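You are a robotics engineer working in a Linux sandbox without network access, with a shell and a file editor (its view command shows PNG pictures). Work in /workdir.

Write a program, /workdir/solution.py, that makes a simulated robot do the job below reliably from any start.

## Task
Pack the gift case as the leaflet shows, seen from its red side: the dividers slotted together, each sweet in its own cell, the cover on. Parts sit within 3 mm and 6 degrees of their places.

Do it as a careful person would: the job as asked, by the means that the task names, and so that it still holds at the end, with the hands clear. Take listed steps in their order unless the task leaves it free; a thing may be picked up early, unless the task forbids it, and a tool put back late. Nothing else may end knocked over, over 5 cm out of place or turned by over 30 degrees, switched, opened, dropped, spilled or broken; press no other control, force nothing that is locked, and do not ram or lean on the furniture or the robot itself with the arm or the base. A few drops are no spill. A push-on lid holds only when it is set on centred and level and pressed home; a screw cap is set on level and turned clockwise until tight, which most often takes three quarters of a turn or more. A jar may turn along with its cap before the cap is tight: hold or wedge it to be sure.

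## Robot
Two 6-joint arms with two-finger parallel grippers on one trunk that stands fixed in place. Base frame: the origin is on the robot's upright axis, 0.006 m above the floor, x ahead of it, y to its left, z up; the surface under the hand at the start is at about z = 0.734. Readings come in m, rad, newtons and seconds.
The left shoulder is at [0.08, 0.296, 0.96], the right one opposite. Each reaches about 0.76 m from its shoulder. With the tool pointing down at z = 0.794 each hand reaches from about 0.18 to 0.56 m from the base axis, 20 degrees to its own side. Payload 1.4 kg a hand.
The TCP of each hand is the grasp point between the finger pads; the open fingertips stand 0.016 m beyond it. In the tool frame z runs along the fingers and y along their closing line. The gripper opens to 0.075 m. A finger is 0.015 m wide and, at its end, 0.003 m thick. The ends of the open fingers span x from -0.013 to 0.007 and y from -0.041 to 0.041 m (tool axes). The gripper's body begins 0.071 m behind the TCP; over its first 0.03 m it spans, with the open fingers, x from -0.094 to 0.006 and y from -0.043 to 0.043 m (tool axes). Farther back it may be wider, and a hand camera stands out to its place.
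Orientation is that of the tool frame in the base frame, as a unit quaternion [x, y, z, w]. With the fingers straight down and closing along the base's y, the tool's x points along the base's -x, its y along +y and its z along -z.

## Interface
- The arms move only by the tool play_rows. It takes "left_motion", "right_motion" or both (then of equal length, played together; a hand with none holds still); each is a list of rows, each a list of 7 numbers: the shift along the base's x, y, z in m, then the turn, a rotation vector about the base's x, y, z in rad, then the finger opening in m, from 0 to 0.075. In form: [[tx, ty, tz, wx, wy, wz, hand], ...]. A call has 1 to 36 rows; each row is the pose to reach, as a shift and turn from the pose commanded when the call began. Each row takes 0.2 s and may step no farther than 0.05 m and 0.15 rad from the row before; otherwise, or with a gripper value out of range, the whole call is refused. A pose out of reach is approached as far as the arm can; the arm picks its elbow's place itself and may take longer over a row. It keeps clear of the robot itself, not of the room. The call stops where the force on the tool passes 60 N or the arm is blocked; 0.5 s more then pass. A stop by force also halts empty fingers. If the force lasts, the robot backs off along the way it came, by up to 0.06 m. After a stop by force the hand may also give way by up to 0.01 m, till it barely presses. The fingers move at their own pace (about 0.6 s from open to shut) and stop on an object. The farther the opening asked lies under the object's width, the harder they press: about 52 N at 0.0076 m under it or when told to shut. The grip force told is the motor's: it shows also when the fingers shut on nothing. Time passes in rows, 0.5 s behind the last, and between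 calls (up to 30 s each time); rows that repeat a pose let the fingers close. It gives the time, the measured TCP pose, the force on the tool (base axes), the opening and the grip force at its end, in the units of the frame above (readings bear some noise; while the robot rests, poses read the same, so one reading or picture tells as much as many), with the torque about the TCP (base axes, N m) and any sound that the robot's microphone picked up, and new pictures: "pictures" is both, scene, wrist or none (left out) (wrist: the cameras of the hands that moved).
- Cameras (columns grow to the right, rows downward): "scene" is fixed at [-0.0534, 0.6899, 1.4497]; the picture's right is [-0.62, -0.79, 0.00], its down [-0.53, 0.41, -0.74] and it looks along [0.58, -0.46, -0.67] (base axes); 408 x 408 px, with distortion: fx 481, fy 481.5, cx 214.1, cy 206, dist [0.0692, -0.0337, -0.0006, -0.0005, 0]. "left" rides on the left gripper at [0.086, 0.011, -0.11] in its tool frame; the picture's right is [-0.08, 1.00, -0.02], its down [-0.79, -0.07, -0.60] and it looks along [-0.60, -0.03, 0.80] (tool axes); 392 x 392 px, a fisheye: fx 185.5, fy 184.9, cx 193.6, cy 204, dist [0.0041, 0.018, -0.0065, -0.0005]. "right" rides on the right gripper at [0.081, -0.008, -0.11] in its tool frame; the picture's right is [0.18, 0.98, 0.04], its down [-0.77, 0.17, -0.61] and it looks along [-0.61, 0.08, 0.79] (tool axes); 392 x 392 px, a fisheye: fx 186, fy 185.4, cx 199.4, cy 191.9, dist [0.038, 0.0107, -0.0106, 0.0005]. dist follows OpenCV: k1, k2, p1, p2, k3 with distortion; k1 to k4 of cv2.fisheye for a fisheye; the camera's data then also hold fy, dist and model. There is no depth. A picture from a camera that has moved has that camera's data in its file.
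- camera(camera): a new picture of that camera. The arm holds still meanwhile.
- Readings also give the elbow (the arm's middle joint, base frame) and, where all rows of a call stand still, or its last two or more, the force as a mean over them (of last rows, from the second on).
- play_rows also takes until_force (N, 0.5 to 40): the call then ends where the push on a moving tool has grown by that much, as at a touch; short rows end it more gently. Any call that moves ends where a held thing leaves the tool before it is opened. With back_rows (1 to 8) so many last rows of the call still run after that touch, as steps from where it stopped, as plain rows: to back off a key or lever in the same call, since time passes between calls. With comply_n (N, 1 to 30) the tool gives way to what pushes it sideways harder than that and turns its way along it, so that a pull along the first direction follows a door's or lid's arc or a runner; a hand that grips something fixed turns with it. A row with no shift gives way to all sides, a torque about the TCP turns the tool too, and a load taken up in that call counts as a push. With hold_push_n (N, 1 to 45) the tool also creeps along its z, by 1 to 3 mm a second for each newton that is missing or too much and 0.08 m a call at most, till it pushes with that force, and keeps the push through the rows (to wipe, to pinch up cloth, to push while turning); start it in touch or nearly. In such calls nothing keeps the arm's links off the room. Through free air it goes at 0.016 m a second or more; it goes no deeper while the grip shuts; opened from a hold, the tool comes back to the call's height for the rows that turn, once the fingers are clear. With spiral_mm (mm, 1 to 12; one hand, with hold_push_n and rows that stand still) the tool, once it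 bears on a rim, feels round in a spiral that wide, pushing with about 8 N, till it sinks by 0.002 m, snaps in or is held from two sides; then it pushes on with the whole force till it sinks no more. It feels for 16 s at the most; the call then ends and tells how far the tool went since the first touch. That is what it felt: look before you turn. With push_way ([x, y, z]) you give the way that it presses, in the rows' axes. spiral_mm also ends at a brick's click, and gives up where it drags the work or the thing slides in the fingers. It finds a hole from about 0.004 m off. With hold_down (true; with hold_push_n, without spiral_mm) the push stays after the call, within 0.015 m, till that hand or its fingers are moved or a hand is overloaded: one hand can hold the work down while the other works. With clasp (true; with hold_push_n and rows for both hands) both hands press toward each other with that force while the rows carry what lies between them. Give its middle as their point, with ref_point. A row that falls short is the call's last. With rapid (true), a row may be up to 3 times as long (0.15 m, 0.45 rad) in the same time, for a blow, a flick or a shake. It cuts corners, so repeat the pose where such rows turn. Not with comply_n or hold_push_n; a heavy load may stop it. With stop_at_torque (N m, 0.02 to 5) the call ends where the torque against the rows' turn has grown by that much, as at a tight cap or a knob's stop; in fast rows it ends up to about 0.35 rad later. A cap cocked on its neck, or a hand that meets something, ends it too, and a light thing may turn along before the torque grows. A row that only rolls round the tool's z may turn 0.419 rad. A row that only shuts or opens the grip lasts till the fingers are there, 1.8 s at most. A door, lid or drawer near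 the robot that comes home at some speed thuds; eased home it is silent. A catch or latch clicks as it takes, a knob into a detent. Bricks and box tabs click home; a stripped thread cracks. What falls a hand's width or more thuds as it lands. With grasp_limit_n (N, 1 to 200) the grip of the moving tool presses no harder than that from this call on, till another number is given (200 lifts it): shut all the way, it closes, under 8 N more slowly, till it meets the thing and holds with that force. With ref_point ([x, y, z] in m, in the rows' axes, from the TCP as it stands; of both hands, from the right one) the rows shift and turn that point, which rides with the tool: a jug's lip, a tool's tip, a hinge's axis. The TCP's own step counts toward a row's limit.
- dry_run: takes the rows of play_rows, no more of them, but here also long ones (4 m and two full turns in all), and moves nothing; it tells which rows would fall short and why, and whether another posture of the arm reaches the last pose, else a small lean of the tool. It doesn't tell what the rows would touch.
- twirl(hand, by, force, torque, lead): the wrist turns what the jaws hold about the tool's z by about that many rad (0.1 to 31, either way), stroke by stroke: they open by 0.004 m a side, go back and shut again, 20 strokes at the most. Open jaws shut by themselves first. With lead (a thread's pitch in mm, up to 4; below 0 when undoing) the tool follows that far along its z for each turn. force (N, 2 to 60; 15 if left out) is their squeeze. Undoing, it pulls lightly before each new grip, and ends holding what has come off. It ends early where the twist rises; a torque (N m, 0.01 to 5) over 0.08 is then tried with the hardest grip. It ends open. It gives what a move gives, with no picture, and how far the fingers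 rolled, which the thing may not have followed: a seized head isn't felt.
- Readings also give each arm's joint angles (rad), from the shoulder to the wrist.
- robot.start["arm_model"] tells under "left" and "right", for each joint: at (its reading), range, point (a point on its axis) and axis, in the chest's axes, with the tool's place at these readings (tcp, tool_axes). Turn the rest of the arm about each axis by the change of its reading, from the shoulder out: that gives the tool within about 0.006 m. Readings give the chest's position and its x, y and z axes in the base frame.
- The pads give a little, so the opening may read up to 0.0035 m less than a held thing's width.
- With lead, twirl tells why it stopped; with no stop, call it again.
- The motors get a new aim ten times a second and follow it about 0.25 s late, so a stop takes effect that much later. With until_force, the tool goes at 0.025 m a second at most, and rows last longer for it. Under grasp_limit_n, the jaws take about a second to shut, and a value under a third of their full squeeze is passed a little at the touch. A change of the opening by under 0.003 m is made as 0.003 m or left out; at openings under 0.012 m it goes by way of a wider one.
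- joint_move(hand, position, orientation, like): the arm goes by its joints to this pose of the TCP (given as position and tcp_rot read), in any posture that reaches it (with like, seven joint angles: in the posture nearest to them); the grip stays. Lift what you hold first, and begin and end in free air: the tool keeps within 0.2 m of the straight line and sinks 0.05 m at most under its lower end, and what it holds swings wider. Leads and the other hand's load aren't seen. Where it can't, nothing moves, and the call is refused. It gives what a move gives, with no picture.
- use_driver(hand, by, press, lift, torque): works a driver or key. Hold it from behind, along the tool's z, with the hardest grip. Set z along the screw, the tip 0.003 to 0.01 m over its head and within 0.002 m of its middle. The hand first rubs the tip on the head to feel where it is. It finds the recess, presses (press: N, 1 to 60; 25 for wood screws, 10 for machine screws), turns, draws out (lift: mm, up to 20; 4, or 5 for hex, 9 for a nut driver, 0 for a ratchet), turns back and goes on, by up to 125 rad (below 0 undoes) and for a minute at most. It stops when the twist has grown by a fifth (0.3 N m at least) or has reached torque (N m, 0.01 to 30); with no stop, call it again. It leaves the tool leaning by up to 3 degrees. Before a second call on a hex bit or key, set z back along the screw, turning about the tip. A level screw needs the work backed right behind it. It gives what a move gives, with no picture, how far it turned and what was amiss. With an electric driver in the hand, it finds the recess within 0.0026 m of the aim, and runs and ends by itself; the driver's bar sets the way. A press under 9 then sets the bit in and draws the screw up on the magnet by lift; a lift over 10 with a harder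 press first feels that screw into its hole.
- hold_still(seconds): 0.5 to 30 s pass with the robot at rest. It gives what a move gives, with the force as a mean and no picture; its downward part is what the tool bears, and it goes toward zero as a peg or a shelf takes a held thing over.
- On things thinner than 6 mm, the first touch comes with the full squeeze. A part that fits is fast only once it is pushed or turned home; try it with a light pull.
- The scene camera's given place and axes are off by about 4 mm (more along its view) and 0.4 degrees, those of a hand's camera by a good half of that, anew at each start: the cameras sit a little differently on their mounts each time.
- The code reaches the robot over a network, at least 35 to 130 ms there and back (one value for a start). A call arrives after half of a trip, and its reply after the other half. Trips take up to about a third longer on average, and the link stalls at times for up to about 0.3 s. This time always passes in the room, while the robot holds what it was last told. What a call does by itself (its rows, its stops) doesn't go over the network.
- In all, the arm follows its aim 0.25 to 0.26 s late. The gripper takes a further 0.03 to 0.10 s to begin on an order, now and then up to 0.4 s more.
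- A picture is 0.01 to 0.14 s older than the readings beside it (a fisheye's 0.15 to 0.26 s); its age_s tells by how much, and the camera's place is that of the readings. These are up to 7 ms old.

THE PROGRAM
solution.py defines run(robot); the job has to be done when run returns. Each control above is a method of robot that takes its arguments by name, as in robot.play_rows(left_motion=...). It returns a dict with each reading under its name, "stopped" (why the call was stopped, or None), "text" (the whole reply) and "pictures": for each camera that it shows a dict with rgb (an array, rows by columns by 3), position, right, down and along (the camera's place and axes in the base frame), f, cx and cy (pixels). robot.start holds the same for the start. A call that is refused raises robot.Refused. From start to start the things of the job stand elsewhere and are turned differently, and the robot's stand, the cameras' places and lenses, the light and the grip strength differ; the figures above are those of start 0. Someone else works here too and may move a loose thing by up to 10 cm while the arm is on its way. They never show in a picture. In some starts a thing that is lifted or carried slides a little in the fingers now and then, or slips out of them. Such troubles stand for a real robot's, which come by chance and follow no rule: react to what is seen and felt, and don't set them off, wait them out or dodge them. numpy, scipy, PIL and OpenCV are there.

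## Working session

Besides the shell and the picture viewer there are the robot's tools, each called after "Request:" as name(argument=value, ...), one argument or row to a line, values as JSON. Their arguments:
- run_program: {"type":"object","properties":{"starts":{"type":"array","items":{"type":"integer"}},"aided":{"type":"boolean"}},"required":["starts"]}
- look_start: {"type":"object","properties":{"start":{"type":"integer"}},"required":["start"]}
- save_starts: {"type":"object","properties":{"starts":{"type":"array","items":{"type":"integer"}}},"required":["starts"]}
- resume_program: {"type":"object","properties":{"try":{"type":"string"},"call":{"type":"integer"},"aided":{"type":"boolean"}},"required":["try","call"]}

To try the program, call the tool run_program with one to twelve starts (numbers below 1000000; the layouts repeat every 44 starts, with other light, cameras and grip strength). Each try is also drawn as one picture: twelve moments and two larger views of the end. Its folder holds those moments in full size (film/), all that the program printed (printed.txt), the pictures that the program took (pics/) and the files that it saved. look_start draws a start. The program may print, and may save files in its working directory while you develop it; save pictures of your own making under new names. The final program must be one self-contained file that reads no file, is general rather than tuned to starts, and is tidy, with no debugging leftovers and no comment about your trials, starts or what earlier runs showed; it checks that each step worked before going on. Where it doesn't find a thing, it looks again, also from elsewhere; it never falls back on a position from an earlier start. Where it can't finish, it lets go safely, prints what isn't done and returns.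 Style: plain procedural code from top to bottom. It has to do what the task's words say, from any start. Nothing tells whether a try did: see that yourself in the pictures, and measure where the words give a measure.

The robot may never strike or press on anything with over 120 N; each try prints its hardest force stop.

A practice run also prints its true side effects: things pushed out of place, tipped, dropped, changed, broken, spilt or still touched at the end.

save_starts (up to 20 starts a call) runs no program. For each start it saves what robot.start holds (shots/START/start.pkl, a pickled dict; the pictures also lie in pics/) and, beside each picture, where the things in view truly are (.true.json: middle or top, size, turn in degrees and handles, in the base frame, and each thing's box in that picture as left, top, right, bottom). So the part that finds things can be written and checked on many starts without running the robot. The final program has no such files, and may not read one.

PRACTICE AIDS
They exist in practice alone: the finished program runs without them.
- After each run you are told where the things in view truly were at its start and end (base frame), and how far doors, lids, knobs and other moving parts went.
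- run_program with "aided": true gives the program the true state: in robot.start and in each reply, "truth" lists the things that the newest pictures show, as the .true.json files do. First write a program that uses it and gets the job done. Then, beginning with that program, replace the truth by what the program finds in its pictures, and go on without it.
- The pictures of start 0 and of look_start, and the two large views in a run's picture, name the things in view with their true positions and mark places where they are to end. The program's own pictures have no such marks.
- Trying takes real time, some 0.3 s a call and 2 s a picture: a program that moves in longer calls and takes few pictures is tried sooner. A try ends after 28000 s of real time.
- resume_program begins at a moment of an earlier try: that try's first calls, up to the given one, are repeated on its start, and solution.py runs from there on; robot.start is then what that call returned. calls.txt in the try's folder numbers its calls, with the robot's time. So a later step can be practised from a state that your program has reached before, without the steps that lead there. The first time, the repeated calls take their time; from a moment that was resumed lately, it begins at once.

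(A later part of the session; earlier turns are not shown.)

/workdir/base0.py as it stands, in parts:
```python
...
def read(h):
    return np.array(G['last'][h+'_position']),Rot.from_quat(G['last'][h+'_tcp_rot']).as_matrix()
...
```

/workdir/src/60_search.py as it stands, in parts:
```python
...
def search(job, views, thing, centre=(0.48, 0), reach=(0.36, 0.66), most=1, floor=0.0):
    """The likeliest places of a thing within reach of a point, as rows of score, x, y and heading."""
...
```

```bash
cd /workdir && cat src/70_dividers.py
```

```text
# ---------------------------------------------------------------- dividers

def plan_divider(job, source, seat, end=0):
    """Chooses hand and grip so that both places are within reach with as little lean of the divider as can be.

    The grip is near the given end (1 or -1), or near either: the middle folds, and can catch on a finger.
    """
    pitch, offset, side, lean = np.meshgrid(np.arange(-20, 36, 5) * DEG, np.array([-54, 54]) * mm(job),
                                            [0, np.pi], np.arange(-24, 25) * DEG, indexing="ij")
    hold = shift(offset, 0, DIVIDER_HEIGHT * mm(job) - 9 * MM) @ pointing(0, pitch) @ shift(z=-FINGERTIP)
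    plans = []
    for hand in HANDS:
        costs = []
        for place, weight in ((source, 1.5), (seat, 1.0)):
            tools = place @ spin("z", side) @ spin("x", lean) @ hold
            room = np.min([joints_at(job, hand, shift(z=z) @ tools)[1] for z in (-0.005, 0.04)], 0)
            cost = weight * np.abs(lean) / DEG + 150 * np.maximum(0.02 - room, 0) + 1000 * (room < 0.005)
            cost += 5 * np.linalg.norm(tools[..., :3, 3] - job[hand]["links"]["root"], axis=-1) * (place is seat)
            cost += 1000 * (offset * np.cos(side) * end < 0)
            costs.append(cost.reshape(*cost.shape[:2], -1))
        total = costs[0].min(2) + costs[1].min(2) + np.abs(pitch[..., 0, 0] - 5 * DEG) / (20 * DEG)
        best = np.unravel_index(total.argmin(), total.shape)
        ways = [(side[best].flat[cost[best].argmin()], lean[best].flat[cost[best].argmin()]) for cost in costs]
        plans.append((total[best], hand, hold[best][0, 0], ways))
    cost, hand, hold, ways = min(plans, key=lambda plan: plan[0])
    DEBUG(job, "plan", hand, cost, SIX(hold), np.degrees(ways).ravel())
    if cost >= 1000:
        raise Trouble("a divider or its place is out of reach")
    return hand, hold, ways


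def divider_leeway(along, across, up, roll, tilt, yaw):
    return np.diag(1 / np.r_[np.array([along, across, up]) * MM, np.array([roll, tilt, yaw]) * DEG] ** 2)


def in_jaws(held):
    """The nearest pose of a divider that lies flat between the fingers."""
    across = np.array([0, np.sign(held[1, 1]), 0])
    along = unit(held[:3, 0] * [1, 0, 1])
    return pose(np.c_[along, across, np.cross(along, across)], held[:3, 3] * [1, 0, 1])


def holds_sweets(job):
    return any(in_case(job, sweet["point"]) for sweet in job["sweets"])


def reach_for(job, hand, thing, source, lean, hold, opening):
    """Brings the open fingers down round the divider that stands at source in the rack or case, if that is still there."""
    def grasp(height):
        return shift(z=height) @ on(job, thing, source) @ spin("x", lean) @ hold

    scene = rack_model(job) if thing == "rack" else case_model(job)
    travel(job, hand, grasp(0.06), opening=opening)
    for height, step in ((0.02, 0.012), (0, 0.005)):
        if not locate(job, look(job, hand), thing, scene):
            return False
        glide(job, hand, [grasp(height)], step)
    steer(job, hand, grasp(0), (1.5 * MM, 1 * MM, 0.8 * DEG))
    return True


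def take_divider(job, hand, thing, source, lean, hold):
    """Grips the divider that stands at source in the rack or case and lifts it; gives its pose in tool axes, or None."""
    opening = 0.013 if holds_sweets(job) else 0.02
    if not reach_for(job, hand, thing, source, lean, hold, opening):
        return None
    if not seize(job, hand, 200, 1 * MM, 4.5 * MM):
        slacken(job, hand)
        let_go(job, hand, opening)
        return None
    locate(job, look(job, hand), thing, rack_model(job) if thing == "rack" else case_model(job))
    held = in_jaws(inverse(tool_pose(job, hand)) @ on(job, thing, source))
    for height, step in ((0.012, 0.002), (0.06, 0.012)):
        glide(job, hand, [shift(z=height) @ on(job, thing, source) @ spin("x", lean) @ hold], step)
    return held


def watch_divider(job, hand, material, model, held):
    """Looks at the divider in the hand and at the case under it; gives its pose in tool axes, or None if it is gone."""
    if not job[hand]["holding"]:
        return None
    view = look(job, hand)
    fit = fit_held(job, view, model, in_jaws(held), divider_leeway(2, 0.4, 0.6, 0.4, 0.4, 0.4))
    held = fit["pose"] if fit["share"] > 0.3 else held
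    job[hand]["load"] = [carry(held, corners * mm(job)) for corners, _ in divider_solids(material)]
    locate(job, past_load(job, view), "case", case_model(job))
    return held


def fitting(job, hand, material, held, seat, lean):
    """What the steps of an insertion have in common. Its x axis points to the end of the divider that goes in first."""
    pivot = shift(z=DIVIDER_HEIGHT / 2 * mm(job) * (material == GOLD))
    fits = [{"hand": hand, "half": DIVIDER_LENGTH[material] / 2 * mm(job), "lean": pivot @ spin("x", way * lean) @ inverse(pivot),
             "seat": on(job, "case", seat) @ spin("z", angle), "held": held @ spin("z", angle), "trim": 0.0, "play": 1.8}
            for way, angle in ((1, 0), (-1, np.pi))]
    rooms = [joints_at(job, hand, tool_for(fit, np.array([0, 0, 0, 15, 27]) * MM))[1] for fit in fits]
    gripped_behind = [inverse(fit["held"])[0, 3] < 0 for fit in fits]
    return fits[np.argmax(np.minimum(rooms, 0.008) + 0.001 * np.array(gripped_behind))]


def tool_for(fit, offsets):
    """The tool pose for five offsets of a divider from its seat: along it, sideways at both ends, upward at both ends."""
    along, y1, y2, z1, z2 = np.moveaxis(offsets, -1, 0)
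    tilts = spin("z", (y1 - y2) / 2 / fit["half"]) @ spin("y", (z2 - z1) / 2 / fit["half"]) @ fit["lean"]
    return fit["seat"] @ shift(along, (y1 + y2) / 2, (z1 + z2) / 2) @ tilts @ inverse(fit["held"])


def offsets_of(job, fit, joints=None):
    T = inverse(fit["seat"]) @ tool_pose(job, fit["hand"], joints) @ fit["held"]
    ends = T[..., :3, 3:] + T[..., :3, :1] * [fit["half"], -fit["half"]]
    return np.concatenate([T[..., :1, 3], ends[..., 1, :], ends[..., 2, :]], -1)


def work_in(job, fit, offsets, forces=(0, 0, 0, 0, 0), sway=(0, 0, 0, 0, 0)):
    """Aims at five offsets (mm), adds forces (N) along them and sways to and fro (mm); gives the offsets reached.

    Where friction leaves the part out of line, a sideways force is built up until it is in line again.
    """
    hand = fit["hand"]
    slopes = (offsets_of(job, fit, job[hand]["joints"] + 1e-5 * np.eye(6)) - offsets_of(job, fit)) / 1e-5
    swing = np.outer(np.interp(np.arange(25 if np.any(sway) else 1), [0, 6, 18, 24], [0, 1, -1, 0]), sway)
    for run_up in (7, 3, 3, 3, 3, 3):
        pushes = forces + swing / 3 + fit["trim"] * np.array([0, 1, 1, 0, 0])
        path = joints_at(job, hand, tool_for(fit, (offsets + swing) * MM))[0] + pushes @ slopes.T / JOINT_STIFFNESS
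        play(job, hand, np.r_[np.linspace(aimed_joints(job, hand), path[0], run_up)[1:-1], path])
        now, swing = offsets_of(job, fit) / MM, swing[:1]
        DEBUG(job, "now" if abs(now[1:3].mean()) < 1.8 else "  off", np.array(offsets), np.array(sway), fit["trim"], now)
        if abs(now[1:3].mean()) < fit["play"]:
            break
        fit["trim"] = np.clip(fit["trim"] - 0.06 * now[1:3].mean(), -2.5, 2.5)
    return now


def enter_grooves(job, fit, deeper=0):
    """Slides the leading end along the wall into its groove, then the other end over the rim into its own."""
    rim = (CASE_TOP - CASE_FLOOR) * mm(job) / MM
    low = rim - np.clip(0.7 / (abs(fit["lean"][2, 1]) + 0.01), 3, 9) - deeper
    work_in(job, fit, [-5, 0, 0, rim + 3, rim + 15])
    steer(job, fit["hand"], tool_for(fit, np.array([-5, 0, 0, low, rim + 6]) * MM), (1.5 * MM, 1 * MM, 0.6 * DEG), 4)
    DEBUG(job, "now", offsets_of(job, fit) / MM)
    for wide in (1.8, 2.4, 3):
        rode_over = work_in(job, fit, [0, 0, 0, low, rim + 5], [1.4, 0, 0, 0, 0], [0, wide, wide / 3, 0, 0])[0] > 7.5
        if rode_over:
            return deeper < 5 and enter_grooves(job, fit, deeper + 2.5)
        if work_in(job, fit, [0.5, 0, 0, low, rim - 3], [0.8, 0, 0, 0, -1], [0, 0, wide, 0, 0])[3:].max() < rim - 2.5:
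            return True
    return False


def enter_notches(job, fit):
    """Slides the tilted divider lengthwise until it straddles the two below it, then sideways into their notches.

    It stops as soon as it sinks, and pushes less toward the middle of the case, where those two would bow.
    """
    top, outward = DIVIDER_HEIGHT * mm(job) / MM, -np.sign((inverse(fit["seat"]) @ thing_pose(job, "case"))[1, 3])
    work_in(job, fit, [-3, 0, 0, top + 4, top + 14])
    steer(job, fit["hand"], tool_for(fit, np.array([-3, 0, 0, top - 3, top + 7]) * MM), (1.5 * MM, 1.5 * MM, 0.6 * DEG), 3)
    DEBUG(job, "now", offsets_of(job, fit) / MM)
    for push in (1, 1.6, 2.2, 2.8):
        if work_in(job, fit, [0, 0, 0, top - 8, top], [push, 0, 0, -1.2, -0.6])[3:].mean() < top - 4.5:
            break
    else:
        return False
    fit.update(trim=0.0, play=np.inf)
    for aside in outward * np.array([0, 1.5, -1, 3, -2, 4.5, -3]):
        now = work_in(job, fit, [0, aside, aside, top / 2 - 5, top / 2 - 1], [0.8, aside / 3, aside / 3, -1, -1])
        if now[3:].mean() < top / 2 - 4.5:
            return True
    return False


def push_home(job, fit):
    """Pushes a divider down as far as its lean allows, and tells whether it then stands in line with its seat."""
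    goal = max((CASE_TOP - CASE_FLOOR) * mm(job) / MM - 1 / (abs(fit["lean"][2, 1]) + 0.01), 0)
    now = offsets_of(job, fit) / MM
    for wide in (0, 0, 1, 1, 2, 3):
        level = max(now[3:].mean() - 7, goal)
        now = work_in(job, fit, [0, 0, 0, level, level], [0, 0, 0, -1, -1], [wide / 2, wide, wide, 0, 0])
        if now[3:].max() < goal + 2 and abs(now[1:3]).max() < 3.5:
            return True
    return False


def out_of_line(job, view, seat, along):
    """How far (mm) a green divider stands beside its seat, so far along it; 0 if it doesn't show there."""
    offsets = np.arange(-28, 28.1, 0.5)
    slab = box(along + np.array([-3, 0, 3]), (-1.5, 0, 1.5), np.linspace(0, DIVIDER_HEIGHT, 8))
    points = carry(on(job, "case", seat), (slab + offsets[:, None, None] * [0, 1, 0]) * mm(job))
    green = likeness(sample(view["looks"], pixels(job, view, points)), "green").mean(1)
    return abs(np.average(offsets, weights=np.maximum(green - 0.85 * green.max(), 0))) if green.max() > 0.4 else 0


def tuck_end(job, seat, end):
    """Closes the fingers loosely round an end of a bowed divider and sways it along the wall, till it springs into its groove."""
    try:
        hand, hold, (_, (side, lean)) = plan_divider(job, on(job, "case", seat), on(job, "case", seat), end)
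    except Trouble:
        return
    make_way(job, hand)
    if reach_for(job, hand, "case", seat @ spin("z", side), lean, hold, 0.05):
        grip(job, hand, (4.5 + 10 * abs(lean)) * MM, 8, grasp_limit_n=200)
        fit = fitting(job, hand, GREEN, inverse(hold), seat @ spin("z", side), lean)
        work_in(job, dict(fit, play=np.inf), [0, 0, 0, 0, 0], sway=[0, 1.5, 1.5, 0, 0])
        let_go(job, hand, 0.02)


def straighten(job, hand, count):
    """Sees to it that so many green dividers stand straight, with both ends in their grooves, and tells whether they do."""
    tucked = []
    for distance in (0.19, 0.17, 0.21, 0.18, 0.2):
        middle = thing_pose(job, "case")[:3, 3]
        view = look_at(job, best_eye(job, hand, middle), middle, distance)
        locate(job, view, "case", case_model(job))
        off = np.array([[out_of_line(job, view, seat, along) for along in (0, 75, -75)] for _, seat in DIVIDER_SEATS[:count]])
        DEBUG(job, "ends", off.ravel(), REL(["green"]))
        if off.max() < 2.7 or len(tucked) == 4:
            return off.max() < 2.7
        worst = off.max(1).argmax()
        tucked.append(min((worst, 1), (worst, -1), key=lambda end: (tucked.count(end), -off[end])))
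        tuck_end(job, DIVIDER_SEATS[worst][1], tucked[-1][1])


def divider_in(job, view, slot):
    """The material of the divider in a slot of the rack, or None: its top shows, or it hides the slot's dark line."""
    def looks(y, z, x=range(-75, 76, 5)):
        points = carry(place, box(x, y, [z]) * mm(job))
        return np.median(sample(view["looks"], pixels(job, view, points)).reshape(len(x), len(y), 3), 0)

    place = on(job, "rack", slot_pose(slot))
    red, blue, bright = (looks(range(-3, 4), DIVIDER_HEIGHT) - looks([0], RACK_SEAT, (-96, -93, 93, 96))).T
    slanting = abs(unit(carry(inverse(place), eye_pose(job, view)[:3, 3])[1:])[0]) > 0.45
    hidden = slanting and looks((-5, 5), RACK_SEAT)[:, 2].min() - looks((-1, 0, 1), RACK_SEAT)[:, 2].min() < 0.35
    return GREEN if red.min() < -0.33 else GOLD if hidden or np.minimum(-blue, bright - blue).max() > 0.15 else None


def spot_rack(job, hand, swing):
    """Finds the rack afresh and reads which divider stands in each slot. Tells whether it was about where it should be."""
    expected, slots = thing_pose(job, "rack")[:3, 3], range(len(RACK_SLOTS))
    view = look_at(job, hand, expected, 0.22, swing, 24)
    job["racked"] = dict.fromkeys(slots, OTHER)
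    if not find(job, [view], "rack", rack_model(job), centre=expected, reach=0.13):
        find(job, look_round(job), "rack", rack_model(job))
        return False
    job["racked"] = {slot: divider_in(job, view, slot) for slot in slots if divider_in(job, view, slot)}
    DEBUG(job, "slots", job["racked"])
    return np.linalg.norm(thing_pose(job, "rack")[:3, 3] - expected) < 0.04


def inspect_divider(job, hand, material, seat, distance):
    """Looks along a seat, then across it; gives the pose in the case (mm) of the divider at or near it, or None."""
    round_it = [(corners, OTHER if own == OTHER else ANYTHING) for corners, own in placed(case_and_contents(job), inverse(seat))]
    model = make_model(divider_solids(material) + round_it, 2, ANYTHING)
    way = carry(inverse(on(job, "case", seat)), job[hand]["links"]["root"])
    standing, stiffness = seat, divider_leeway(1, 4, 6, 4, 3, 2)
    for angle, slant in ((0, 20), (np.pi / 2, 44)):
        swing = np.clip(wrap(angle - np.arctan2(way[1], way[0]), np.pi), -1, 1)
        view = look_at(job, hand, on(job, "case", seat)[:3, 3], distance, swing, slant)
        locate(job, view, "case", case_model(job))
        fit = fit_held(job, view, model, inverse(tool_pose(job, hand)) @ on(job, "case", standing), stiffness)
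        standing, stiffness = within(job, "case", tool_pose(job, hand) @ fit["pose"]), stiffness + fit["information"] / 8
        DEBUG(job, "inspect", fit["share"], to_six(inverse(seat) @ standing) * [1, 1, 1, 57, 57, 57], REL(["divider"]))
    return standing if fit["share"] > 0.45 else None


def is_home(job, seat, standing):
    """Whether a divider is down in its seat. Between sweets it shows less clearly."""
    ends = box((-80, 80), [0], [DIVIDER_HEIGHT / 2])
    return abs(carry(inverse(seat) @ standing, ends) - ends).max() < (8 if holds_sweets(job) else 3)


def insert_divider(job, hand, material, held, seat, lean):
    """Carries a divider to the case and works it in. One that had to be held leaning drops home when it is let go."""
    model = make_model(divider_solids(material), 2, ANYTHING)
    travel(job, hand, on(job, "case", seat) @ shift(z=0.06) @ spin("x", lean) @ inverse(held))
    for attempt in range(7):
        glide(job, hand, [on(job, "case", seat) @ shift(z=0.036) @ spin("x", lean) @ inverse(held)], 0.003)
        held = watch_divider(job, hand, material, model, held)
        if held is None:
            break
        DEBUG(job, "try")
        fit = fitting(job, hand, material, held, seat, lean)
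        entered = enter_grooves(job, fit) if material == GREEN else enter_notches(job, fit)
        DEBUG(job, "result", entered, REL(["divider"]))
        if entered and push_home(job, fit):
            break
    slacken(job, hand)
    let_go(job, hand, 0.013)


def pack_divider(job, number):
    """Slots a divider in. Once it has left the rack, it is looked for in the case first, and set right if need be."""
    material, seat = DIVIDER_SEATS[number]
    taken, straight = number in job["packed"], True
    job["packed"].discard(number)
    needed = sum(DIVIDER_SEATS[k][0] == material for k in range(len(DIVIDER_SEATS)) if k not in job["packed"])
    hand = plan_divider(job, on(job, "rack", slot_pose(1)), on(job, "case", seat))[0]
    for attempt in range(8):
        thing, source = "case", inspect_divider(job, hand, material, seat, 0.17 + 0.02 * (attempt % 3)) if taken else None
        if source is None:
            spotted = spot_rack(job, hand, (0, 0.6, -0.6)[attempt % 3])
            slots = [slot for slot in job["racked"] if spotted and job["racked"][slot] == material]
            if len(slots) < (needed if taken else 1):
                continue
            job["visited"].append(min(slots, key=job["visited"].count))
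            thing, source = "rack", slot_pose(job["visited"][-1])
        elif is_home(job, seat, source) and (straight or material == GOLD):
            if not straight:
                print("An end of a green divider stays beside its groove.")
            job["packed"].add(number)
            return
        hand, hold, ((side, lean), (seat_side, seat_lean)) = plan_divider(job, on(job, thing, source), on(job, "case", seat))
        make_way(job, hand)
        held = take_divider(job, hand, thing, source @ spin("z", side), lean, hold)
        if held is not None:
            taken = True
            insert_divider(job, hand, material, held, seat @ spin("z", seat_side), seat_lean)
            straight = holds_sweets(job) or straighten(job, hand, min(number + 1, 2))
    raise Trouble("a divider could not be found, taken or slotted in")
```

```bash
cd /workdir && cat src/80_sweets.py; cat x.py; cat dbg.py; cat build.sh
```

```text
# ---------------------------------------------------------------- sweets

# The opening (mm) at which the fingers just hold each kind; the softer it is, the more it gives.
SWEET_GRIPS = {BEEHIVE: 34.1, RUM: 34.1, JAM: 34.9, MARZIPAN: 34.3, PUNCH: 33.8}
SAME_CELL = 0.014


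def cell_point(job, cell):
    row, column = cell
    return on(job, "case", shift((row - 1) * CELL, (1 - column) * CELL, CASE_FLOOR))[:3, 3]


def sweet_model(job, sweet, T):
    """The model of a sweet at a pose in the base frame, with the things near it that may hide part of it."""
    near = case_and_dividers(job)
    for other in job["sweets"]:
        if other is not sweet and not other["lost"]:
            near += placed(sweet_solids(other["kind"]), within(job, "case", shift(*other["point"])))
    near = [(corners, CLUTTER) for corners, _ in placed(near, inverse(within(job, "case", T)))
            if (corners.min(0) < 50).all() and (corners.max(0) > [-50, -50, 13]).all()]
    return make_model(sweet_solids(sweet["kind"]) + near, 3, CLUTTER)


def sweet_hold(job, pitch):
    """The tool's pose from the foot of a sweet: low enough to hold it, high enough not to drag a divider up."""
    return shift(z=12.5 * mm(job) + 2 * MM) @ pointing(0, pitch) @ shift(z=2 * MM - FINGERTIP)


def clearance(job, sweet, tools, opening):
    """How far the fingers keep from the cells' walls and from the other sweets."""
    outline = [[x, side * (opening / 2 / MM + thick), 16 - up] for up, thick in ((0, 3), (8, 4), (16, 5), (24, 6.5), (32, 8), (48, 15))
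               for x in (6, -up / 2, -6 - 0.9 * up) for side in (1, -1)]
    points = np.array(outline) * MM @ np.swapaxes(tools[..., :3, :3], -1, -2) + tools[..., None, :3, 3]
    X = carry(inverse(thing_pose(job, "case")), points) / mm(job)
    square = abs(X[..., :2]).max(-1)
    aside = np.where(square < 1.5 * CELL, (CELL - DIVIDER_THICKNESS) / 2 - abs(wrap(X[..., :2], CELL)).max(-1), square - CASE_OUTER)
    gaps = [np.maximum(aside, X[..., 2] - CASE_TOP - 1)]
    for other in job["sweets"]:
        if other is not sweet:
            X = (points - other["point"]) / mm(job)
            gaps.append(np.maximum(np.hypot(X[..., 0], X[..., 1]) - SWEET_RADIUS, X[..., 2] - SWEET_HEIGHT))
    return np.min(gaps, (0, -1)) * mm(job)


def sweet_opening(job, point):
    return 35 * mm(job) + (2 if in_case(job, point) else 4) * FINGER_STEP


def plan_sweet(job, sweet, source, goal, hands=HANDS):
    """The best way to carry a sweet upright between two points: its cost, the hand, its pitch and its yaw at both ends."""
    pitch, yaw = np.meshgrid(np.arange(0, 49, 4) * DEG, np.arange(-120, 121, 7.5) * DEG + place_of(job, "case")[3], indexing="ij")
    plans = []
    for hand in hands:
        costs = []
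        for point in (source, goal):
            tools = shift(*point) @ spin("z", yaw) @ sweet_hold(job, pitch)
            joints, room = joints_at(job, hand, tools)
            room = np.minimum(room, joints_at(job, hand, shift(z=0.05) @ tools)[1])
            tight = np.maximum(4 - clearance(job, sweet, tools, sweet_opening(job, point)) / MM, 0)
            twist = abs(joints[..., 4] - np.pi / 2) + 0.3 * abs(joints[..., 5])
            costs.append(0.15 * tight ** 2 + twist + 150 * np.maximum(0.03 - room, 0) + 2000 * (room < 0.006))
        if np.linalg.norm(goal - source) <= SAME_CELL:
            costs = [np.mean(costs, 0)] * 2
        total = costs[0].min(1) + costs[1].min(1) + ((pitch[:, 0] / DEG - 12) / 15) ** 2 + 2 * (hand != job["working"])
        best = total.argmin()
        plans.append((total[best], hand, pitch[best, 0], *(yaw[best, cost[best].argmin()] for cost in costs)))
    return min(plans)


def next_move(job, sweet, cell, hands=HANDS):
    """Where to carry a sweet next, and how: to its cell, or to an empty one from where the other hand can take it on."""
    source, goal = sweet["point"], cell_point(job, cell)
    plan = plan_sweet(job, sweet, source, goal, hands)
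    moves = [(plan[0], goal, plan)]
    if plan[0] > 25:
        for between_cell in np.ndindex(3, 3):
            stop = cell_point(job, between_cell)
            if min(np.linalg.norm(other["point"] - stop) for other in job["sweets"]) > 0.03:
                plan = plan_sweet(job, sweet, source, stop, hands)
                cost = plan[0] + plan_sweet(job, sweet, stop, goal)[0] + 10 * (job["order"][between_cell] == sweet["kind"])
                moves.append((cost, stop, plan))
    return min(moves, key=lambda move: move[0])


def stands_there(job, view, sweet):
    """Makes a sweet the item, and tells whether its model fits near its recorded place."""
    floor, doubt = (CASE_FLOOR, 0) if in_case(job, sweet["point"]) else (TRAY_FLOOR, 1 * MM)
    suppose(job, "item", [*sweet["point"][:2], floor * mm(job), 0], [4 * MM, 4 * MM, doubt, 0])
    sweet["lost"] = not locate(job, view, "item", sweet_model(job, sweet, thing_pose(job, "item")), 0.55)
    if not sweet["lost"]:
        sweet["point"], sweet["not at"] = thing_pose(job, "item")[:3, 3], []
    return not sweet["lost"]


def seek_elsewhere(job, sweet):
    sweet["lost"], sweet["not at"] = True, sweet["not at"][-1:] + [sweet["point"].copy()]
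    note_sweets(job, look_round(job))


def spot_sweet(job, hand, sweet):
    """Looks down on a sweet. Tells whether it stands about where it should; if not, it is searched for."""
    expected = sweet["point"].copy()
    for distance, swing in ((0.18, 0), (0.2, 0.7), (0.28, -0.7)):
        view = look_at(job, best_eye(job, hand, expected), expected + [0, 0, 0.015], distance, swing)
        if in_case(job, expected):
            locate(job, view, "case", case_model(job))
            if stands_there(job, view, sweet):
                return True
        sweet["lost"] = True
        note_sweets(job, [view], centre=expected, reach=0.16)
        if np.linalg.norm(sweet["point"] - expected) > 0.025:
            return False
        if stands_there(job, view, sweet):
            return True
    seek_elsewhere(job, sweet)
    return False


def measure_sweet(job, hand, sweet):
    """Looks at a sweet in its cell from other sides too, till two views agree or one is outvoted."""
    places = [within(job, "case", shift(*sweet["point"]))[:3, 3]]
    for swing in (0.8, -0.8):
        view = look_at(job, best_eye(job, hand, sweet["point"]), sweet["point"] + [0, 0, 0.015], 0.17, swing, 24)
        locate(job, view, "case", case_model(job))
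        if stands_there(job, view, sweet):
            places.append(within(job, "case", shift(*sweet["point"]))[:3, 3])
            if np.ptp(places, axis=0).max() < 1.2:
                break
    DEBUG(job, "places", np.array(places)[:, :2].ravel())
    sweet.update(point=on(job, "case", shift(*np.median(places, 0)))[:3, 3], lost=False)


def take_sweet(job, hand, sweet, yaw, pitch):
    """Grips the item softly; gives its pose in tool axes, or None."""
    def grasp(height):
        return shift(z=height) @ thing_pose(job, "item") @ spin("z", yaw) @ sweet_hold(job, pitch)

    def look_again():
        view = look(job, hand)
        if in_case(job, sweet["point"]):
            locate(job, view, "case", case_model(job))
        return locate(job, view, "item", sweet_model(job, sweet, thing_pose(job, "item")), 0.5)

    opening = sweet_opening(job, sweet["point"])
    make_way(job, hand)
    travel(job, hand, grasp(0.055), opening=opening, grasp_limit_n=200)
    glide(job, hand, [grasp(0.03)])
    if look_again():
        steer(job, hand, grasp(0.017), (1.2 * MM, 2.5 * MM, 1 * DEG), 3)
        ease(job, hand, grasp(0.001))
        look_again()
        if (tool_pose(job, hand) - grasp(0))[2, 3] < 6 * MM:
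            steer(job, hand, grasp(0), (1.2 * MM, 0.8 * MM, 1 * DEG), 3)
            DEBUG(job, "grasp", SIX(inverse(grasp(0)) @ tool_pose(job, hand))[:2], (tool_pose(job, hand) - grasp(0))[2, 3] / MM)
            if pinch(job, hand, SWEET_GRIPS[sweet["kind"]] * mm(job), opening):
                held = inverse(tool_pose(job, hand)) @ thing_pose(job, "item") @ spin("z", yaw)
                return shift(y=-held[1, 3]) @ held
    let_go(job, hand, opening)
    return None


def watch_sweet(job, hand, sweet, held):
    """Looks at the sweet in the hand and at the case under it; gives its pose in tool axes."""
    view, model = look(job, hand), sweet_model(job, sweet, tool_pose(job, hand) @ held)
    fit = fit_held(job, view, model, held, leeway(np.array([1, 0.4, 1.5]) * MM, np.array([0.2, 0.2, 0.01]) * DEG))
    held = fit["pose"] if fit["share"] > 0.5 else held
    job[hand]["load"] = [carry(held, lathe([(SWEET_RADIUS, 0), (SWEET_RADIUS, SWEET_HEIGHT)], 8) * mm(job))]
    locate(job, past_load(job, view), "case", case_model(job), 0.3)
    return held


def put_sweet(job, hand, sweet, held, goal, yaw):
    """Brings the gripped sweet to just over a point on the floor of the case, unless it slips out on the way."""
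    def over(height):
        return shift(z=height) @ thing_pose(job, "case") @ spot @ inverse(held)

    def slipped():
        sweet["point"][:2] = (tool_pose(job, hand) @ held)[:2, 3]
        return not job[hand]["holding"]

    spot = inverse(thing_pose(job, "case")) @ shift(*goal) @ spin("z", yaw)
    if np.linalg.norm(goal - sweet["point"]) > SAME_CELL:
        rise(job, hand, 0.055, 0.004)
        if slipped():
            return
        travel(job, hand, over(0.05))
        if slipped():
            return
        glide(job, hand, [over(0.036)], 0.004)
        held = watch_sweet(job, hand, sweet, held)
        steer(job, hand, over(0.025), (1.5 * MM, 3 * MM, 1 * DEG))
        if slipped():
            return
        ease(job, hand, over(0.006))
    else:
        steer(job, hand, over(0.004), (1 * MM, 1.5 * MM, 1.5 * DEG), 4)
    held = watch_sweet(job, hand, sweet, held)
    for height in (0.0025, 0.004):
        if slipped() or steer(job, hand, over(height), (0.6 * MM, 1.5 * MM, 1.5 * DEG), 4):
            break
    DEBUG(job, "now", SIX(inverse(over(0) @ held) @ tool_pose(job, hand) @ held))


def pack_sweet(job, cell, tolerance):
    """Brings a sweet of the right kind to a cell, and shifts it there until it is seen to stand in the middle."""
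    kind = job["order"][cell]
    choice = [sweet for sweet in job["sweets"] if sweet["cell"] == cell]
    choice = choice or [sweet for sweet in job["sweets"] if sweet["kind"] == kind and sweet["cell"] is None]
    sweet = min(choice, key=lambda sweet: next_move(job, sweet, cell)[0] + 500 * sweet["lost"])
    sweet["cell"], misses, empty_grips = cell, [], 0
    for attempt in range(18):
        hand = next_move(job, sweet, cell)[2][1]
        if not spot_sweet(job, hand, sweet):
            continue
        if np.linalg.norm(sweet["point"] - cell_point(job, cell)) < SAME_CELL:
            measure_sweet(job, hand, sweet)
            misses.append((sweet["point"] - cell_point(job, cell)) * [1, 1, 0])
            off = np.linalg.norm(misses[-1])
            DEBUG(job, "result", cell, kind, (carry(inverse(thing_pose(job, "case")), sweet["point"]) / mm(job)).round(1), off / MM, NEAR(sweet["point"]))
            if off < tolerance + 0.15 * MM * len(misses):
                return
            if len(misses) >= 8 and off < 6 * MM:
                print(f"A sweet stays {off / MM:.0f} mm from the middle of its cell.")
                return
        cost, goal, (_, _, pitch, yaw, goal_yaw) = next_move(job, sweet, cell, [hand])
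        DEBUG(job, "plan", hand, cost, np.degrees([pitch, yaw, goal_yaw]), goal - cell_point(job, cell))
        held = take_sweet(job, hand, sweet, yaw, pitch) if cost < 1000 else None
        empty_grips += held is None
        if held is not None:
            put_sweet(job, hand, sweet, held, goal - np.clip(0.3 * sum(misses[1:]), -2 * MM, 2 * MM), goal_yaw)
            let_go(job, hand, 35 * mm(job) + 5 * MM)
        elif empty_grips % 3 == 0 and not misses:
            seek_elsewhere(job, sweet)
    raise Trouble("a sweet could not be found, reached or set in its cell")


def TRUE(n,k=0): return DSTATE['truth'][n][k]
def INCASE(t):
    c=TRUE('gift case'); W=shift(*c['centre'][:2],c['foot_top_z'][0])@spin('z',(c['yaw']+90)*DEG); return carry(inverse(W),t['centre'])/(c['size'][0]/184)
def REL(names):
    if 'gift case' not in DSTATE['truth']: return []
    return [(t['name'][:5],(INCASE(t).round(1) if names==[''] else INCASE(t).round().astype(int)).tolist(),t['tilt']) for n in DSTATE['truth'] for t in DSTATE['truth'][n] if any(x in n for x in names) and abs(INCASE(t)).max()<100]
def NEAR(p):
    if 'gift case' not in DSTATE['truth']: return ''
    t=min([t for n in DSTATE['truth'] for t in DSTATE['truth'][n] if n[:3] in ('bee','pun','jam','rum','mar')],key=lambda t:np.linalg.norm(t['centre']-p)); return (t['name'][:5],INCASE(t).round(1).tolist(),t['tilt'])
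import pickle, copy, sys, time
np.set_printoptions(precision=2, suppress=True, linewidth=220)
DLOG = []; DMOV = []; DTXT = []; DSTATE = {"call": 0, "truth": {}, "t0": time.process_time()}
def SIX(T): return (to_six(T) * [1000, 1000, 1000, 57.3, 57.3, 57.3]).round(2)
def SAY(*a): DTXT.append(f'[{DSTATE["call"]}] ' + " ".join(f"{x:.4g}" if isinstance(x, float) else str(x) for x in a))
def DEBUG(job, *a):
    who = sys._getframe(1).f_code.co_name
    if who == "play":
        h, r, aim = a; f = sys._getframe(2); names = []
        while f and len(names) < 2: names.append(f.f_code.co_name); f = f.f_back
        DMOV.append((h, job[h]["joints"], joints_for(job[h]["links"], aim)[0], r[h + "_ft_force"], r[h + "_ft_torque"]))
        SAY("  mv", h[0], "<".join(names), (tool_pose(job, h)[:3, 3] * 1000).round(1), "lag", ((read_pose(r, h) - aim)[:3, 3] * 1000).round(1), ((job[h]["joints"] - joints_for(job[h]["links"], aim)[0]) * 1000).round().astype(int), "F", r[h + "_ft_force"], "w", r[h + "_grip_width"], r[h + "_gripper_force"], r["stopped"] or "", *[l for l in r["text"].split("\n") if not l.startswith(("left", "right", "chest", "clock", "truth"))])
    elif who == "look":
        v = a[0]
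        DLOG.append(dict(call=DSTATE["call"], who=sys._getframe(2).f_code.co_name, view={k: x for k, x in v.items() if k not in ("image", "looks", "free", "rgb")}, job=copy.deepcopy({k: x for k, x in job.items() if k not in ("robot", "views")}), truth=DSTATE.get("last"), fits=[]))
    elif len(a) == 4 and isinstance(a[1], dict) and "share" in a[1]:
        v, f, T0, thing = a
        SAY("  fit", thing, round(float(f["share"]), 2), len(f.get("near", [])), SIX(inverse(T0) @ f["pose"]))
        if "edges" in f and DLOG: DLOG[-1]["fits"].append((thing, project(v, carry(f["pose"], f["edges"]["points"])).astype(np.float32), f["near"] > 0.2, f["pose"], T0))
    else: SAY(*a)
class Spy:
    def __init__(s, r): s.r = r; s.start = r.start; s.Refused = r.Refused; s.note(r.start)
    def note(s, r):
        if r.get("truth"):
            DSTATE["last"] = r["truth"]
            for n in {t["name"] for t in r["truth"]}: DSTATE["truth"][n] = [t for t in r["truth"] if t["name"] == n]
    def __getattr__(s, n):
        def f(**k):
            DSTATE["call"] += 1; r = getattr(s.r, n)(**k); s.note(r); return r
        return f
_run = run
def run(robot):
    try: _run(Spy(robot))
    finally:
        SAY("cpu", time.process_time() - DSTATE["t0"])
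        open("dbg.txt", "w").write("\n".join(DTXT) + "\n"); pickle.dump(DLOG, open("log.pkl", "wb")); pickle.dump(DMOV, open("mov.pkl", "wb"))
#!/bin/bash
# build.sh dev [extra files] | final
cd /workdir
if [ "$1" = final ]; then cat src/[0-9]*.py | grep -v '^ *DEBUG(' > solution.py; else shift; cat src/[0-9]*.py "$@" dbg.py > solution.py; fi
python3 -m py_compile solution.py && wc -l solution.py
```

```bash
cd /workdir && ls runs | tail -14; d=$(ls -d runs/055_*35* | head -1); echo $d; tail -32 $d/dbg.txt | cut -c1-260; cat $d/printed.txt | tail -3
```

```text
053_start19
054_start6
055_start16
055_start17
055_start19
055_start29
055_start31
055_start32
055_start33
055_start35
055_start38
055_start39
055_start41
055_start6
runs/055_start35
[682] now [0 0 0 0 0] [3 0 0 0 0] 0 [-1.21  0.98  0.61  1.62  2.33]
[683]   mv r work_in<seat_cover [489.1 144.4 805.5] lag [ 2.7 11.8 15. ] [  4 -11 -12 -28 -21   3] F [-0.2, -0.2, 2.3] w 0.0238 30 
[683]   off [0 0 0 0 0] [0 3 3 0 0] 0 [-4.41  7.16  4.43 -2.32 -0.32]
[684]   mv r work_in<seat_cover [488.7 144.  804.9] lag [ 1.7 16.2 17.2] [  7 -16  -3 -48 -31   8] F [-2.1, -0.6, 0.8] w 0.0238 29.9 
[684]   off [0 0 0 0 0] [0 3 3 0 0] -0.3478 [-4.86  6.79  4.16 -2.85 -1.04]
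[685]   mv r work_in<seat_cover [488.6 144.  804.9] lag [ 0.6 21.4 19.7] [ 11 -16  -8 -55 -44  11] F [-0.5, 1.7, 1.2] w 0.0238 30.2 
[685]   off [0 0 0 0 0] [0 3 3 0 0] -0.6764 [-5.    6.86  4.11 -2.97 -0.91]
[686]   mv r work_in<seat_cover [488.6 143.9 805. ] lag [-0.6 26.8 22.4] [ 16 -15 -15 -60 -53  12] F [-1.3, 2.0, 0.3] w 0.0238 29.8 
[686]   off [0 0 0 0 0] [0 3 3 0 0] -1.005 [-5.09  6.74  3.74 -2.96 -0.68]
[687]   mv r work_in<seat_cover [488.5 143.6 804.5] lag [-1.3 31.2 24.2] [ 20 -15 -17 -69 -61  15] F [-1.1, 2.5, 2.2] w 0.0238 30.2 
[687]   off [0 0 0 0 0] [0 3 3 0 0] -1.32 [-5.25  6.43  3.48 -3.52 -1.09]
[688]   mv r work_in<seat_cover [488.4 143.3 804.6] lag [-2.3 35.7 26.5] [ 23 -19 -12 -84 -70  18] F [-0.4, 4.1, -0.7] w 0.0238 30.2 
[688]   off [0 0 0 0 0] [0 3 3 0 0] -1.617 [-5.29  6.16  3.25 -3.28 -1.16]
[689]   mv r work_in<seat_cover [486.6 142.1 800.3] lag [28.3 72.3 79.6] [  27  -75  -50 -193  -86   22] F [1.1, 5.5, 9.7] w 0.0238 29.9 
[689]   off [0 0 0 0 0] [0 0 0 0 0] -1.899 [-7.63  4.95  1.81 -8.57 -4.68]
[690]   mv r work_in<seat_cover [486.3 141.8 800.1] lag [28.8 74.3 80.4] [  28  -70  -65 -183  -89   25] F [-2.1, 3.8, 7.5] w 0.0238 30 
[690]   off [0 0 0 0 0] [0 0 0 0 0] -2.102 [-8.25  4.44  1.48 -9.37 -4.35]
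[691]   mv r work_in<seat_cover [486.4 141.9 800. ] lag [28.6 77.3 81.3] [  29  -72  -60 -196  -98   25] F [-0.3, 5.2, 9.4] w 0.0238 29.5 
[691]   off [0 0 0 0 0] [0 0 0 0 0] -2.279 [-8.05  4.74  1.39 -9.16 -4.64]
[692]   mv r work_in<seat_cover [486.3 141.8 800. ] lag [28.5 80.1 82.2] [  32  -73  -60 -202 -102   26] F [0.9, 6.6, 8.3] w 0.0238 29.8 
[692]   off [0 0 0 0 0] [0 0 0 0 0] -2.463 [-8.11  4.72  1.34 -9.16 -4.64]
[693]   mv r work_in<seat_cover [486.2 141.7 799.8] lag [28.3 80.7 82.2] [  32  -74  -59 -204 -103   27] F [-1.0, 5.7, 8.7] w 0.0238 30.2 
[693]   off [0 0 0 0 0] [0 0 0 0 0] -2.5 [-8.22  4.62  1.25 -9.36 -4.84]
[694]   mv r work_in<seat_cover [486.2 141.7 799.8] lag [28.3 80.7 82.2] [  32  -74  -59 -204 -103   27] F [-1.4, 5.5, 8.5] w 0.0238 29.5 
[694]   off [0 0 0 0 0] [0 0 0 0 0] -2.5 [-8.22  4.62  1.25 -9.36 -4.84]
[696]   mv r glide<set_down [489.1 148.4 808.1] lag [ 2.8  6.2 37.4] [  2 -56 -24  42  -7   3] F [3.4, 3.1, -1.2] w 0.0242 30.5 stopped in row 4 (right hand): the force on the tool changed by as much as was asked; the commanded pose now lies on the row's line,
[697]   mv r grip<let_go [487.1 146.7 805.5] lag [-0.8 -2.6 -2.9] [-3  5 -7 19 -4 -6] F [-1.7, -0.8, -0.2] w 0.0359 0.1 
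[698]   mv r glide<rise [481.8 141.4 840.8] lag [ -4.1  -5.7 -15.3] [ 0 19  0 25  6 -1] F [0.6, 0.3, -0.7] w 0.0359 0 
[700]   mv r travel<park [ 491.4 -286.9  936. ] lag [ 0.3  2.6 -4. ] [  4   5   9 -10  -4   1] F [-3.6, -0.9, -1.2] w 0.0359 0 
[701]   mv r travel<park [ 252.8 -449.8  998.7] lag [ 2.7 -0.4 -1.1] [ 2  4 -1 -8 -4  0] F [0.7, 0.2, 0.3] w 0.0359 0.1 
[701] END [('jam b', [57.9, -56.9, 16.1], 0), ('jam b', [-53.6, 56.5, 16.1], 0), ('gift ', [0.0, 0.0, 14.0], 0), ('punch', [57.4, 0.5, 18.3], 0), ('punch', [0.6, -56.3, 18.3], 0), ('green', [29.2, 0.2, 15.1], 0), ('green', [-27.0, 0.7, 15.1], 0), ('marzi', [-0
[701] cpu 45.86
Stopped: row 2 steps farther than a row can; nothing moved. Not done: cover.
```

```bash
cd /workdir && cat src/10_geometry.py | sed -n 95,175p; cat src/65_survey.py | sed -n 1,60p
```

```text
    return np.stack([a / d * np.sin(t), b / d * np.sin(t), np.cos(t)], -1)


def camera_pose(picture):
    U, _, V = np.linalg.svd(np.c_[picture["right"], picture["down"], picture["along"]])
    return pose(U @ V, picture["position"])


def sample(image, uv, method=cv2.INTER_LINEAR):
    if uv.size == 0:
        return np.zeros(uv.shape[:-1] + image.shape[2:], image.dtype)
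    grid = np.clip(uv, -9, 9999).reshape(len(uv), -1, 2).astype(np.float32)
    layers = image.reshape(image.shape[:2] + (-1,))
    values = [cv2.remap(layers[..., k], grid, None, method) for k in range(layers.shape[2])]
    return np.stack(values, -1).reshape(uv.shape[:-1] + image.shape[2:])


# ---------------------------------------------------------------- arm kinematics

# The wrist has to stay this far ahead to clear the robot's body.
BODY_FRONT = 0.228


def arm_links(start, hand):
    """Link lengths and joint limits, taken from the arm model."""
    model = start["arm_model"][hand]
    point, axis = np.array(model["point"]), np.array(model["axis"])
    tool = np.array(model["tool_axes"])
    wrist = point[5] + axis[5] * ((point[4] - point[5]) @ axis[5])
    upper, fore = point[3] - point[1], point[4] - point[3]
    limits = np.delete(np.array(model["range"]), 2, 0)
    crank = model["at"][3] - np.arccos(unit(upper) @ unit(fore))
    limits[2, 0] = crank + 0.1
    return {
        "side": 1 if hand == "right" else -1,
        "root": np.r_[point[0, :2], start["chest position"][2] + point[1, 2]],
        "offset": np.linalg.norm((point[1] - point[0])[:2]),
        "upper": np.linalg.norm(upper),
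        "fore": np.linalg.norm(fore),
        "crank": crank,
        "wrist": np.linalg.norm(wrist - point[4]),
        "tcp": tool @ (np.array(model["tcp"]) - wrist) * [1, 0, 1],
        "low": limits[:, 0],
        "high": limits[:, 1],
    }


def tool_at(links, q):
    """Tool pose for joint angles (arrays of them too)."""
    q1, q2, q3, q4, q5, q6 = np.moveaxis(q, -1, 0)
    side = links["side"]
    angles = np.stack([q2, q2 + q3 - links["crank"], q2 + q3 + q4], -1)
    lengths = [links["upper"], links["fore"], links["wrist"]]
    return (shift(*links["root"]) @ spin("z", side * q1)
            @ shift(links["offset"] + np.sin(angles) @ lengths, 0, np.cos(angles) @ lengths)
            @ spin("y", angles[..., 2]) @ spin("x", side * (q5 - np.pi / 2)) @ spin("z", side * q6)
            @ shift(*links["tcp"]))


def joints_for(links, T):
    """Joint angles for tool poses, and the room (in m; 0.2 m to a radian) that is left to the nearest limit."""
    side = links["side"]
    wrist = T[..., :3, 3] - T[..., :3, :3] @ links["tcp"] - links["root"]
    azimuth = np.arctan2(wrist[..., 1], wrist[..., 0])
    R = spin("z", -azimuth) @ T
    pitch = np.arctan2(R[..., 0, 2], R[..., 2, 2]) % (2 * np.pi)
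    q5 = np.pi / 2 - side * np.arcsin(np.clip(R[..., 1, 2], -1, 1))
    q6 = side * np.arctan2(R[..., 1, 0], R[..., 1, 1])
    out = np.hypot(wrist[..., 0], wrist[..., 1]) - links["offset"] - links["wrist"] * np.sin(pitch)
    up = wrist[..., 2] - links["wrist"] * np.cos(pitch)
    a, b, span = links["upper"], links["fore"], np.hypot(out, up)
    bend = np.arccos(np.clip((span ** 2 - a * a - b * b) / (2 * a * b), -1, 1))
    q2 = np.arctan2(out, up) - np.arctan2(b * np.sin(bend), a + b * np.cos(bend))
    q3 = bend + links["crank"]
    q = np.stack([side * azimuth, q2, q3, pitch - q2 - q3, q5, q6], -1)
    room = 0.2 * np.minimum(q - links["low"], links["high"] - q).min(-1)
    return q, np.min([room, a + b - span, T[..., 0, 3] - 0.2 * T[..., 0, 2] - BODY_FRONT], 0)


# ---------------------------------------------------------------- getting to know the scene

# Poses high over the table, from which the cameras take in all that the arms can reach: hand, x, y, yaw and pitch.
LOOKOUTS = [("left", 0.42, 0.3, 0, 0), ("left", 0.45, 0.33, 0, 28), ("right", 0.44, -0.03, 10, 18),
            ("right", 0.42, -0.3, 0, 0), ("right", 0.45, -0.33, 0, 28), ("left", 0.44, 0.05, -10, 18)]


def look_round(job, turned=0.0):
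    views = []
    for hand in HANDS:
        park(job, hand)
    for hand, x, y, yaw, pitch in LOOKOUTS:
        travel(job, hand, shift(x, y, 1.0) @ pointing(yaw * DEG + turned, pitch * DEG), opening=0.075)
        views.append(look(job, hand))
    return views


def look_at(job, hand, point, distance, swing=0.0, slant=16):
    make_way(job, hand)
    travel(job, hand, viewpoint(job, hand, point, distance, swing, slant))
    return look(job, hand)


def best_eye(job, hand, point):
    """This hand, unless it is too far away to look down on a point and the other one is clearly nearer."""
    away = {one: np.linalg.norm((point - job[one]["links"]["root"])[:2]) for one in HANDS}
    return min(HANDS, key=lambda one: max(away[one], 0.5) + 0.04 * (one != hand))


def calibrate_mount(job, hand, views):
    """Finds where the camera truly sits from the fingertips, which alone stay sharp in the mean of its pictures."""
    own, mount = [view for view in views if view["hand"] == hand], job[hand]["mount"]
    mean = prepare(dict(own[0], rgb=np.mean([view["rgb"] for view in own], 0)))
    fingers = make_model(fingertip_solids(job[hand]["width"] / MM), 1.5, ANYTHING)
    fit = fit_pose(mean, fingers, inverse(mount), leeway(2.5 * MM, 0.15 * DEG, mount[:3, 3]))
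    DEBUG(job, "mount", fit["share"], SIX(fit["pose"] @ mount))
    if fit["share"] > 0.4:
        job[hand]["mount"] = inverse(fit["pose"])


def rack_model(job):
    standing = [placed(divider_solids(material), slot_pose(slot)) for slot, material in job["racked"].items()]
    return make_model(sum(standing, rack_solids()))


def case_and_dividers(job):
    seated = [DIVIDER_SEATS[number] for number in job["packed"]]
    return sum((placed(divider_solids(material), seat) for material, seat in seated), case_solids())


def case_and_contents(job):
    feet = [within(job, "case", shift(*sweet["point"]))[:3, 3] for sweet in job["sweets"] if in_case(job, sweet["point"])]
    return case_and_dividers(job) + [(lathe([(19, 0), (19, 26)], 8) + foot, OTHER) for foot in feet]


def case_model(job):
    return make_model(case_and_contents(job))


def in_case(job, point):
```

```bash
cd /workdir && grep -n "COVER\|CASE_" src/20_models.py | head -20; sed -n '/^def cover_solids/,/^def /p' src/20_models.py; cat > t55.py <<'EOF'
import sys,glob,re
for d in sorted(sum([glob.glob('runs/'+p+'*') for p in sys.argv[1:]],[])):
    try: L=open(d+'/dbg.txt').read().split('\n')
    except: continue
    k=[i for i,l in enumerate(L) if 'STEP cover' in l]
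    if not k: continue
    out=[]
    for l in L[k[0]:]:
        if re.search(r'\] try',l): out.append('|')
        elif re.search(r'\] +(now|off) ',l):
            v=[float(x) for x in re.findall(r'\[([^\]]*)\]',l)[-1].split()]
            out.append('(%.0f,%.0f,%.1f)'%(v[0],(v[1]+v[2])/2,(v[3]+v[4])/2))
        elif '] result' in l: out.append('R')
    print(d[5:],' '.join(out)[:330])
EOF
python3 t55.py 05
```

```text
28:CASE_INNER, CASE_OUTER, CASE_FLOOR, CASE_STEP, CASE_TOP = 82.9, 92.0, 5.8, 18.3, 27.1
32:DIVIDER_SEATS = [(GREEN, shift(CELL / 2, 0, CASE_FLOOR) @ spin("z", np.pi / 2)),
33:                 (GREEN, shift(-CELL / 2, 0, CASE_FLOOR) @ spin("z", np.pi / 2)),
34:                 (GOLD, shift(0, CELL / 2, CASE_FLOOR)), (GOLD, shift(0, -CELL / 2, CASE_FLOOR))]
36:COVER_PLATE, COVER_TOP, KNOB, COVER_SEAT = 27.3, 47.3, 13.0, 19.2
82:    rim = [(CASE_INNER, 3), (CASE_INNER, CASE_TOP), (86.6, CASE_TOP), (88, 25.1), (88, 3)]
83:    step = [(r, z) for r in (88, CASE_OUTER) for z in (CASE_FLOOR, CASE_STEP)]
84:    foot = [(r, z) for r in (88, CASE_OUTER) for z in (0, CASE_FLOOR)]
86:    solids.append((box((-CASE_INNER, CASE_INNER), (-CASE_INNER, CASE_INNER), (0, CASE_FLOOR)), LINING))
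123:    band = [(r, z) for r in (91.5, 92.1) for z in (COVER_PLATE - 6, COVER_PLATE + 0.05)]
124:    body, seal = box((-91.5, 91.5), (-91.5, 91.5), (0, COVER_PLATE)), lathe([(KNOB, COVER_TOP - 0.5), (KNOB, COVER_TOP)], 24)
def cover_solids():
    """All that shows of the clear cover is the gold seal on its knob, and from outside the gold band round its top."""
    band = [(r, z) for r in (91.5, 92.1) for z in (COVER_PLATE - 6, COVER_PLATE + 0.05)]
    body, seal = box((-91.5, 91.5), (-91.5, 91.5), (0, COVER_PLATE)), lathe([(KNOB, COVER_TOP - 0.5), (KNOB, COVER_TOP)], 24)
    return mitred_walls(band, [BAND] * 4) + [(body, ANYTHING), (seal, SEAL)]


def fingertip_solids(opening):
055_start16 R | | (1,1,4.0) (-1,1,-2.0) (-2,2,-4.1) (-2,2,-4.0) R
055_start17 R | | (-0,0,2.8) (-1,-1,-1.2) (-3,-1,-2.6) R
055_start19 R | | (2,1,9.3) (2,1,7.0) (-3,0,3.2) (-1,-0,-1.2) (-2,1,-3.6) R
055_start29 R R R R R R R | | (1,1,7.2) (1,2,5.5) (1,3,5.9) (1,2,5.5) (1,2,5.5) (1,1,5.2) (1,-2,5.5) (1,-2,5.6) (1,-2,5.5) (1,-2,6.3) (1,-2,5.5) (1,-1,5.5) (-2,4,-1.6) (-2,4,-1.7) (-3,3,-1.8) (-3,3,-1.7) (-3,3,-1.8) (-3,2,-2.3) (-6,1,-5.9) R | | (2,-0,8.4) (-2,1,0.0) (-3,1,-1.4)
055_start31 R | | (-1,0,1.3) (-2,1,-0.6) (-3,-0,-2.9) R
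055_start32 R | | (2,1,6.1) (-1,-1,-1.7) (-3,-1,-4.6) R
055_start33 R | | (3,1,11.4) (0,2,6.1) (2,2,5.0) (4,2,5.1) (4,2,5.1) (4,0,4.8) (2,1,5.5) (3,2,5.1) (4,0,5.2) | (3,1,7.0) (3,1,5.8) (4,1,5.7) (5,2,6.1) (4,2,5.8) (4,2,5.3) (5,-0,6.1) (3,0,5.5) (4,1,6.0) (3,-0,5.0) | (1,1,7.0) (3,1,5.1) (3,0,5.0) (3,1,4.9) (5,0,4.7) (3,-0,4.5) (2,1,4.7) (3,1,4.3) R | | (2,-2,7.2) (-0,-1,0.2) (-2,-0,-4.1) R
055_start35 R R R R | | (0,1,10.0) (-0,-0,2.0) (-1,1,2.0) (-4,6,-1.3) (-5,5,-1.9) (-5,5,-1.9) (-5,5,-1.8) (-5,5,-2.3) (-5,5,-2.2) (-8,3,-6.6) (-8,3,-6.9) (-8,3,-6.9) (-8,3,-6.9) (-8,3,-7.1) (-8,3,-7.1)
055_start38 R | | (-0,-0,2.1) (-1,-0,-0.7) (-3,-0,-2.4) R
055_start39 R | | (0,0,6.7) (-1,2,-1.4) (-1,2,-1.9) (-1,1,-1.5) (-2,3,-5.6) (-2,2,-5.3) (-2,2,-5.2) (-2,2,-5.2) (-2,2,-5.0) (-2,2,-5.1) R
055_start6 R | | (1,0,5.4) (0,3,-1.3) (-0,2,-1.4) (-1,1,-1.6) (-2,2,-3.9) (-2,2,-3.8) R
```

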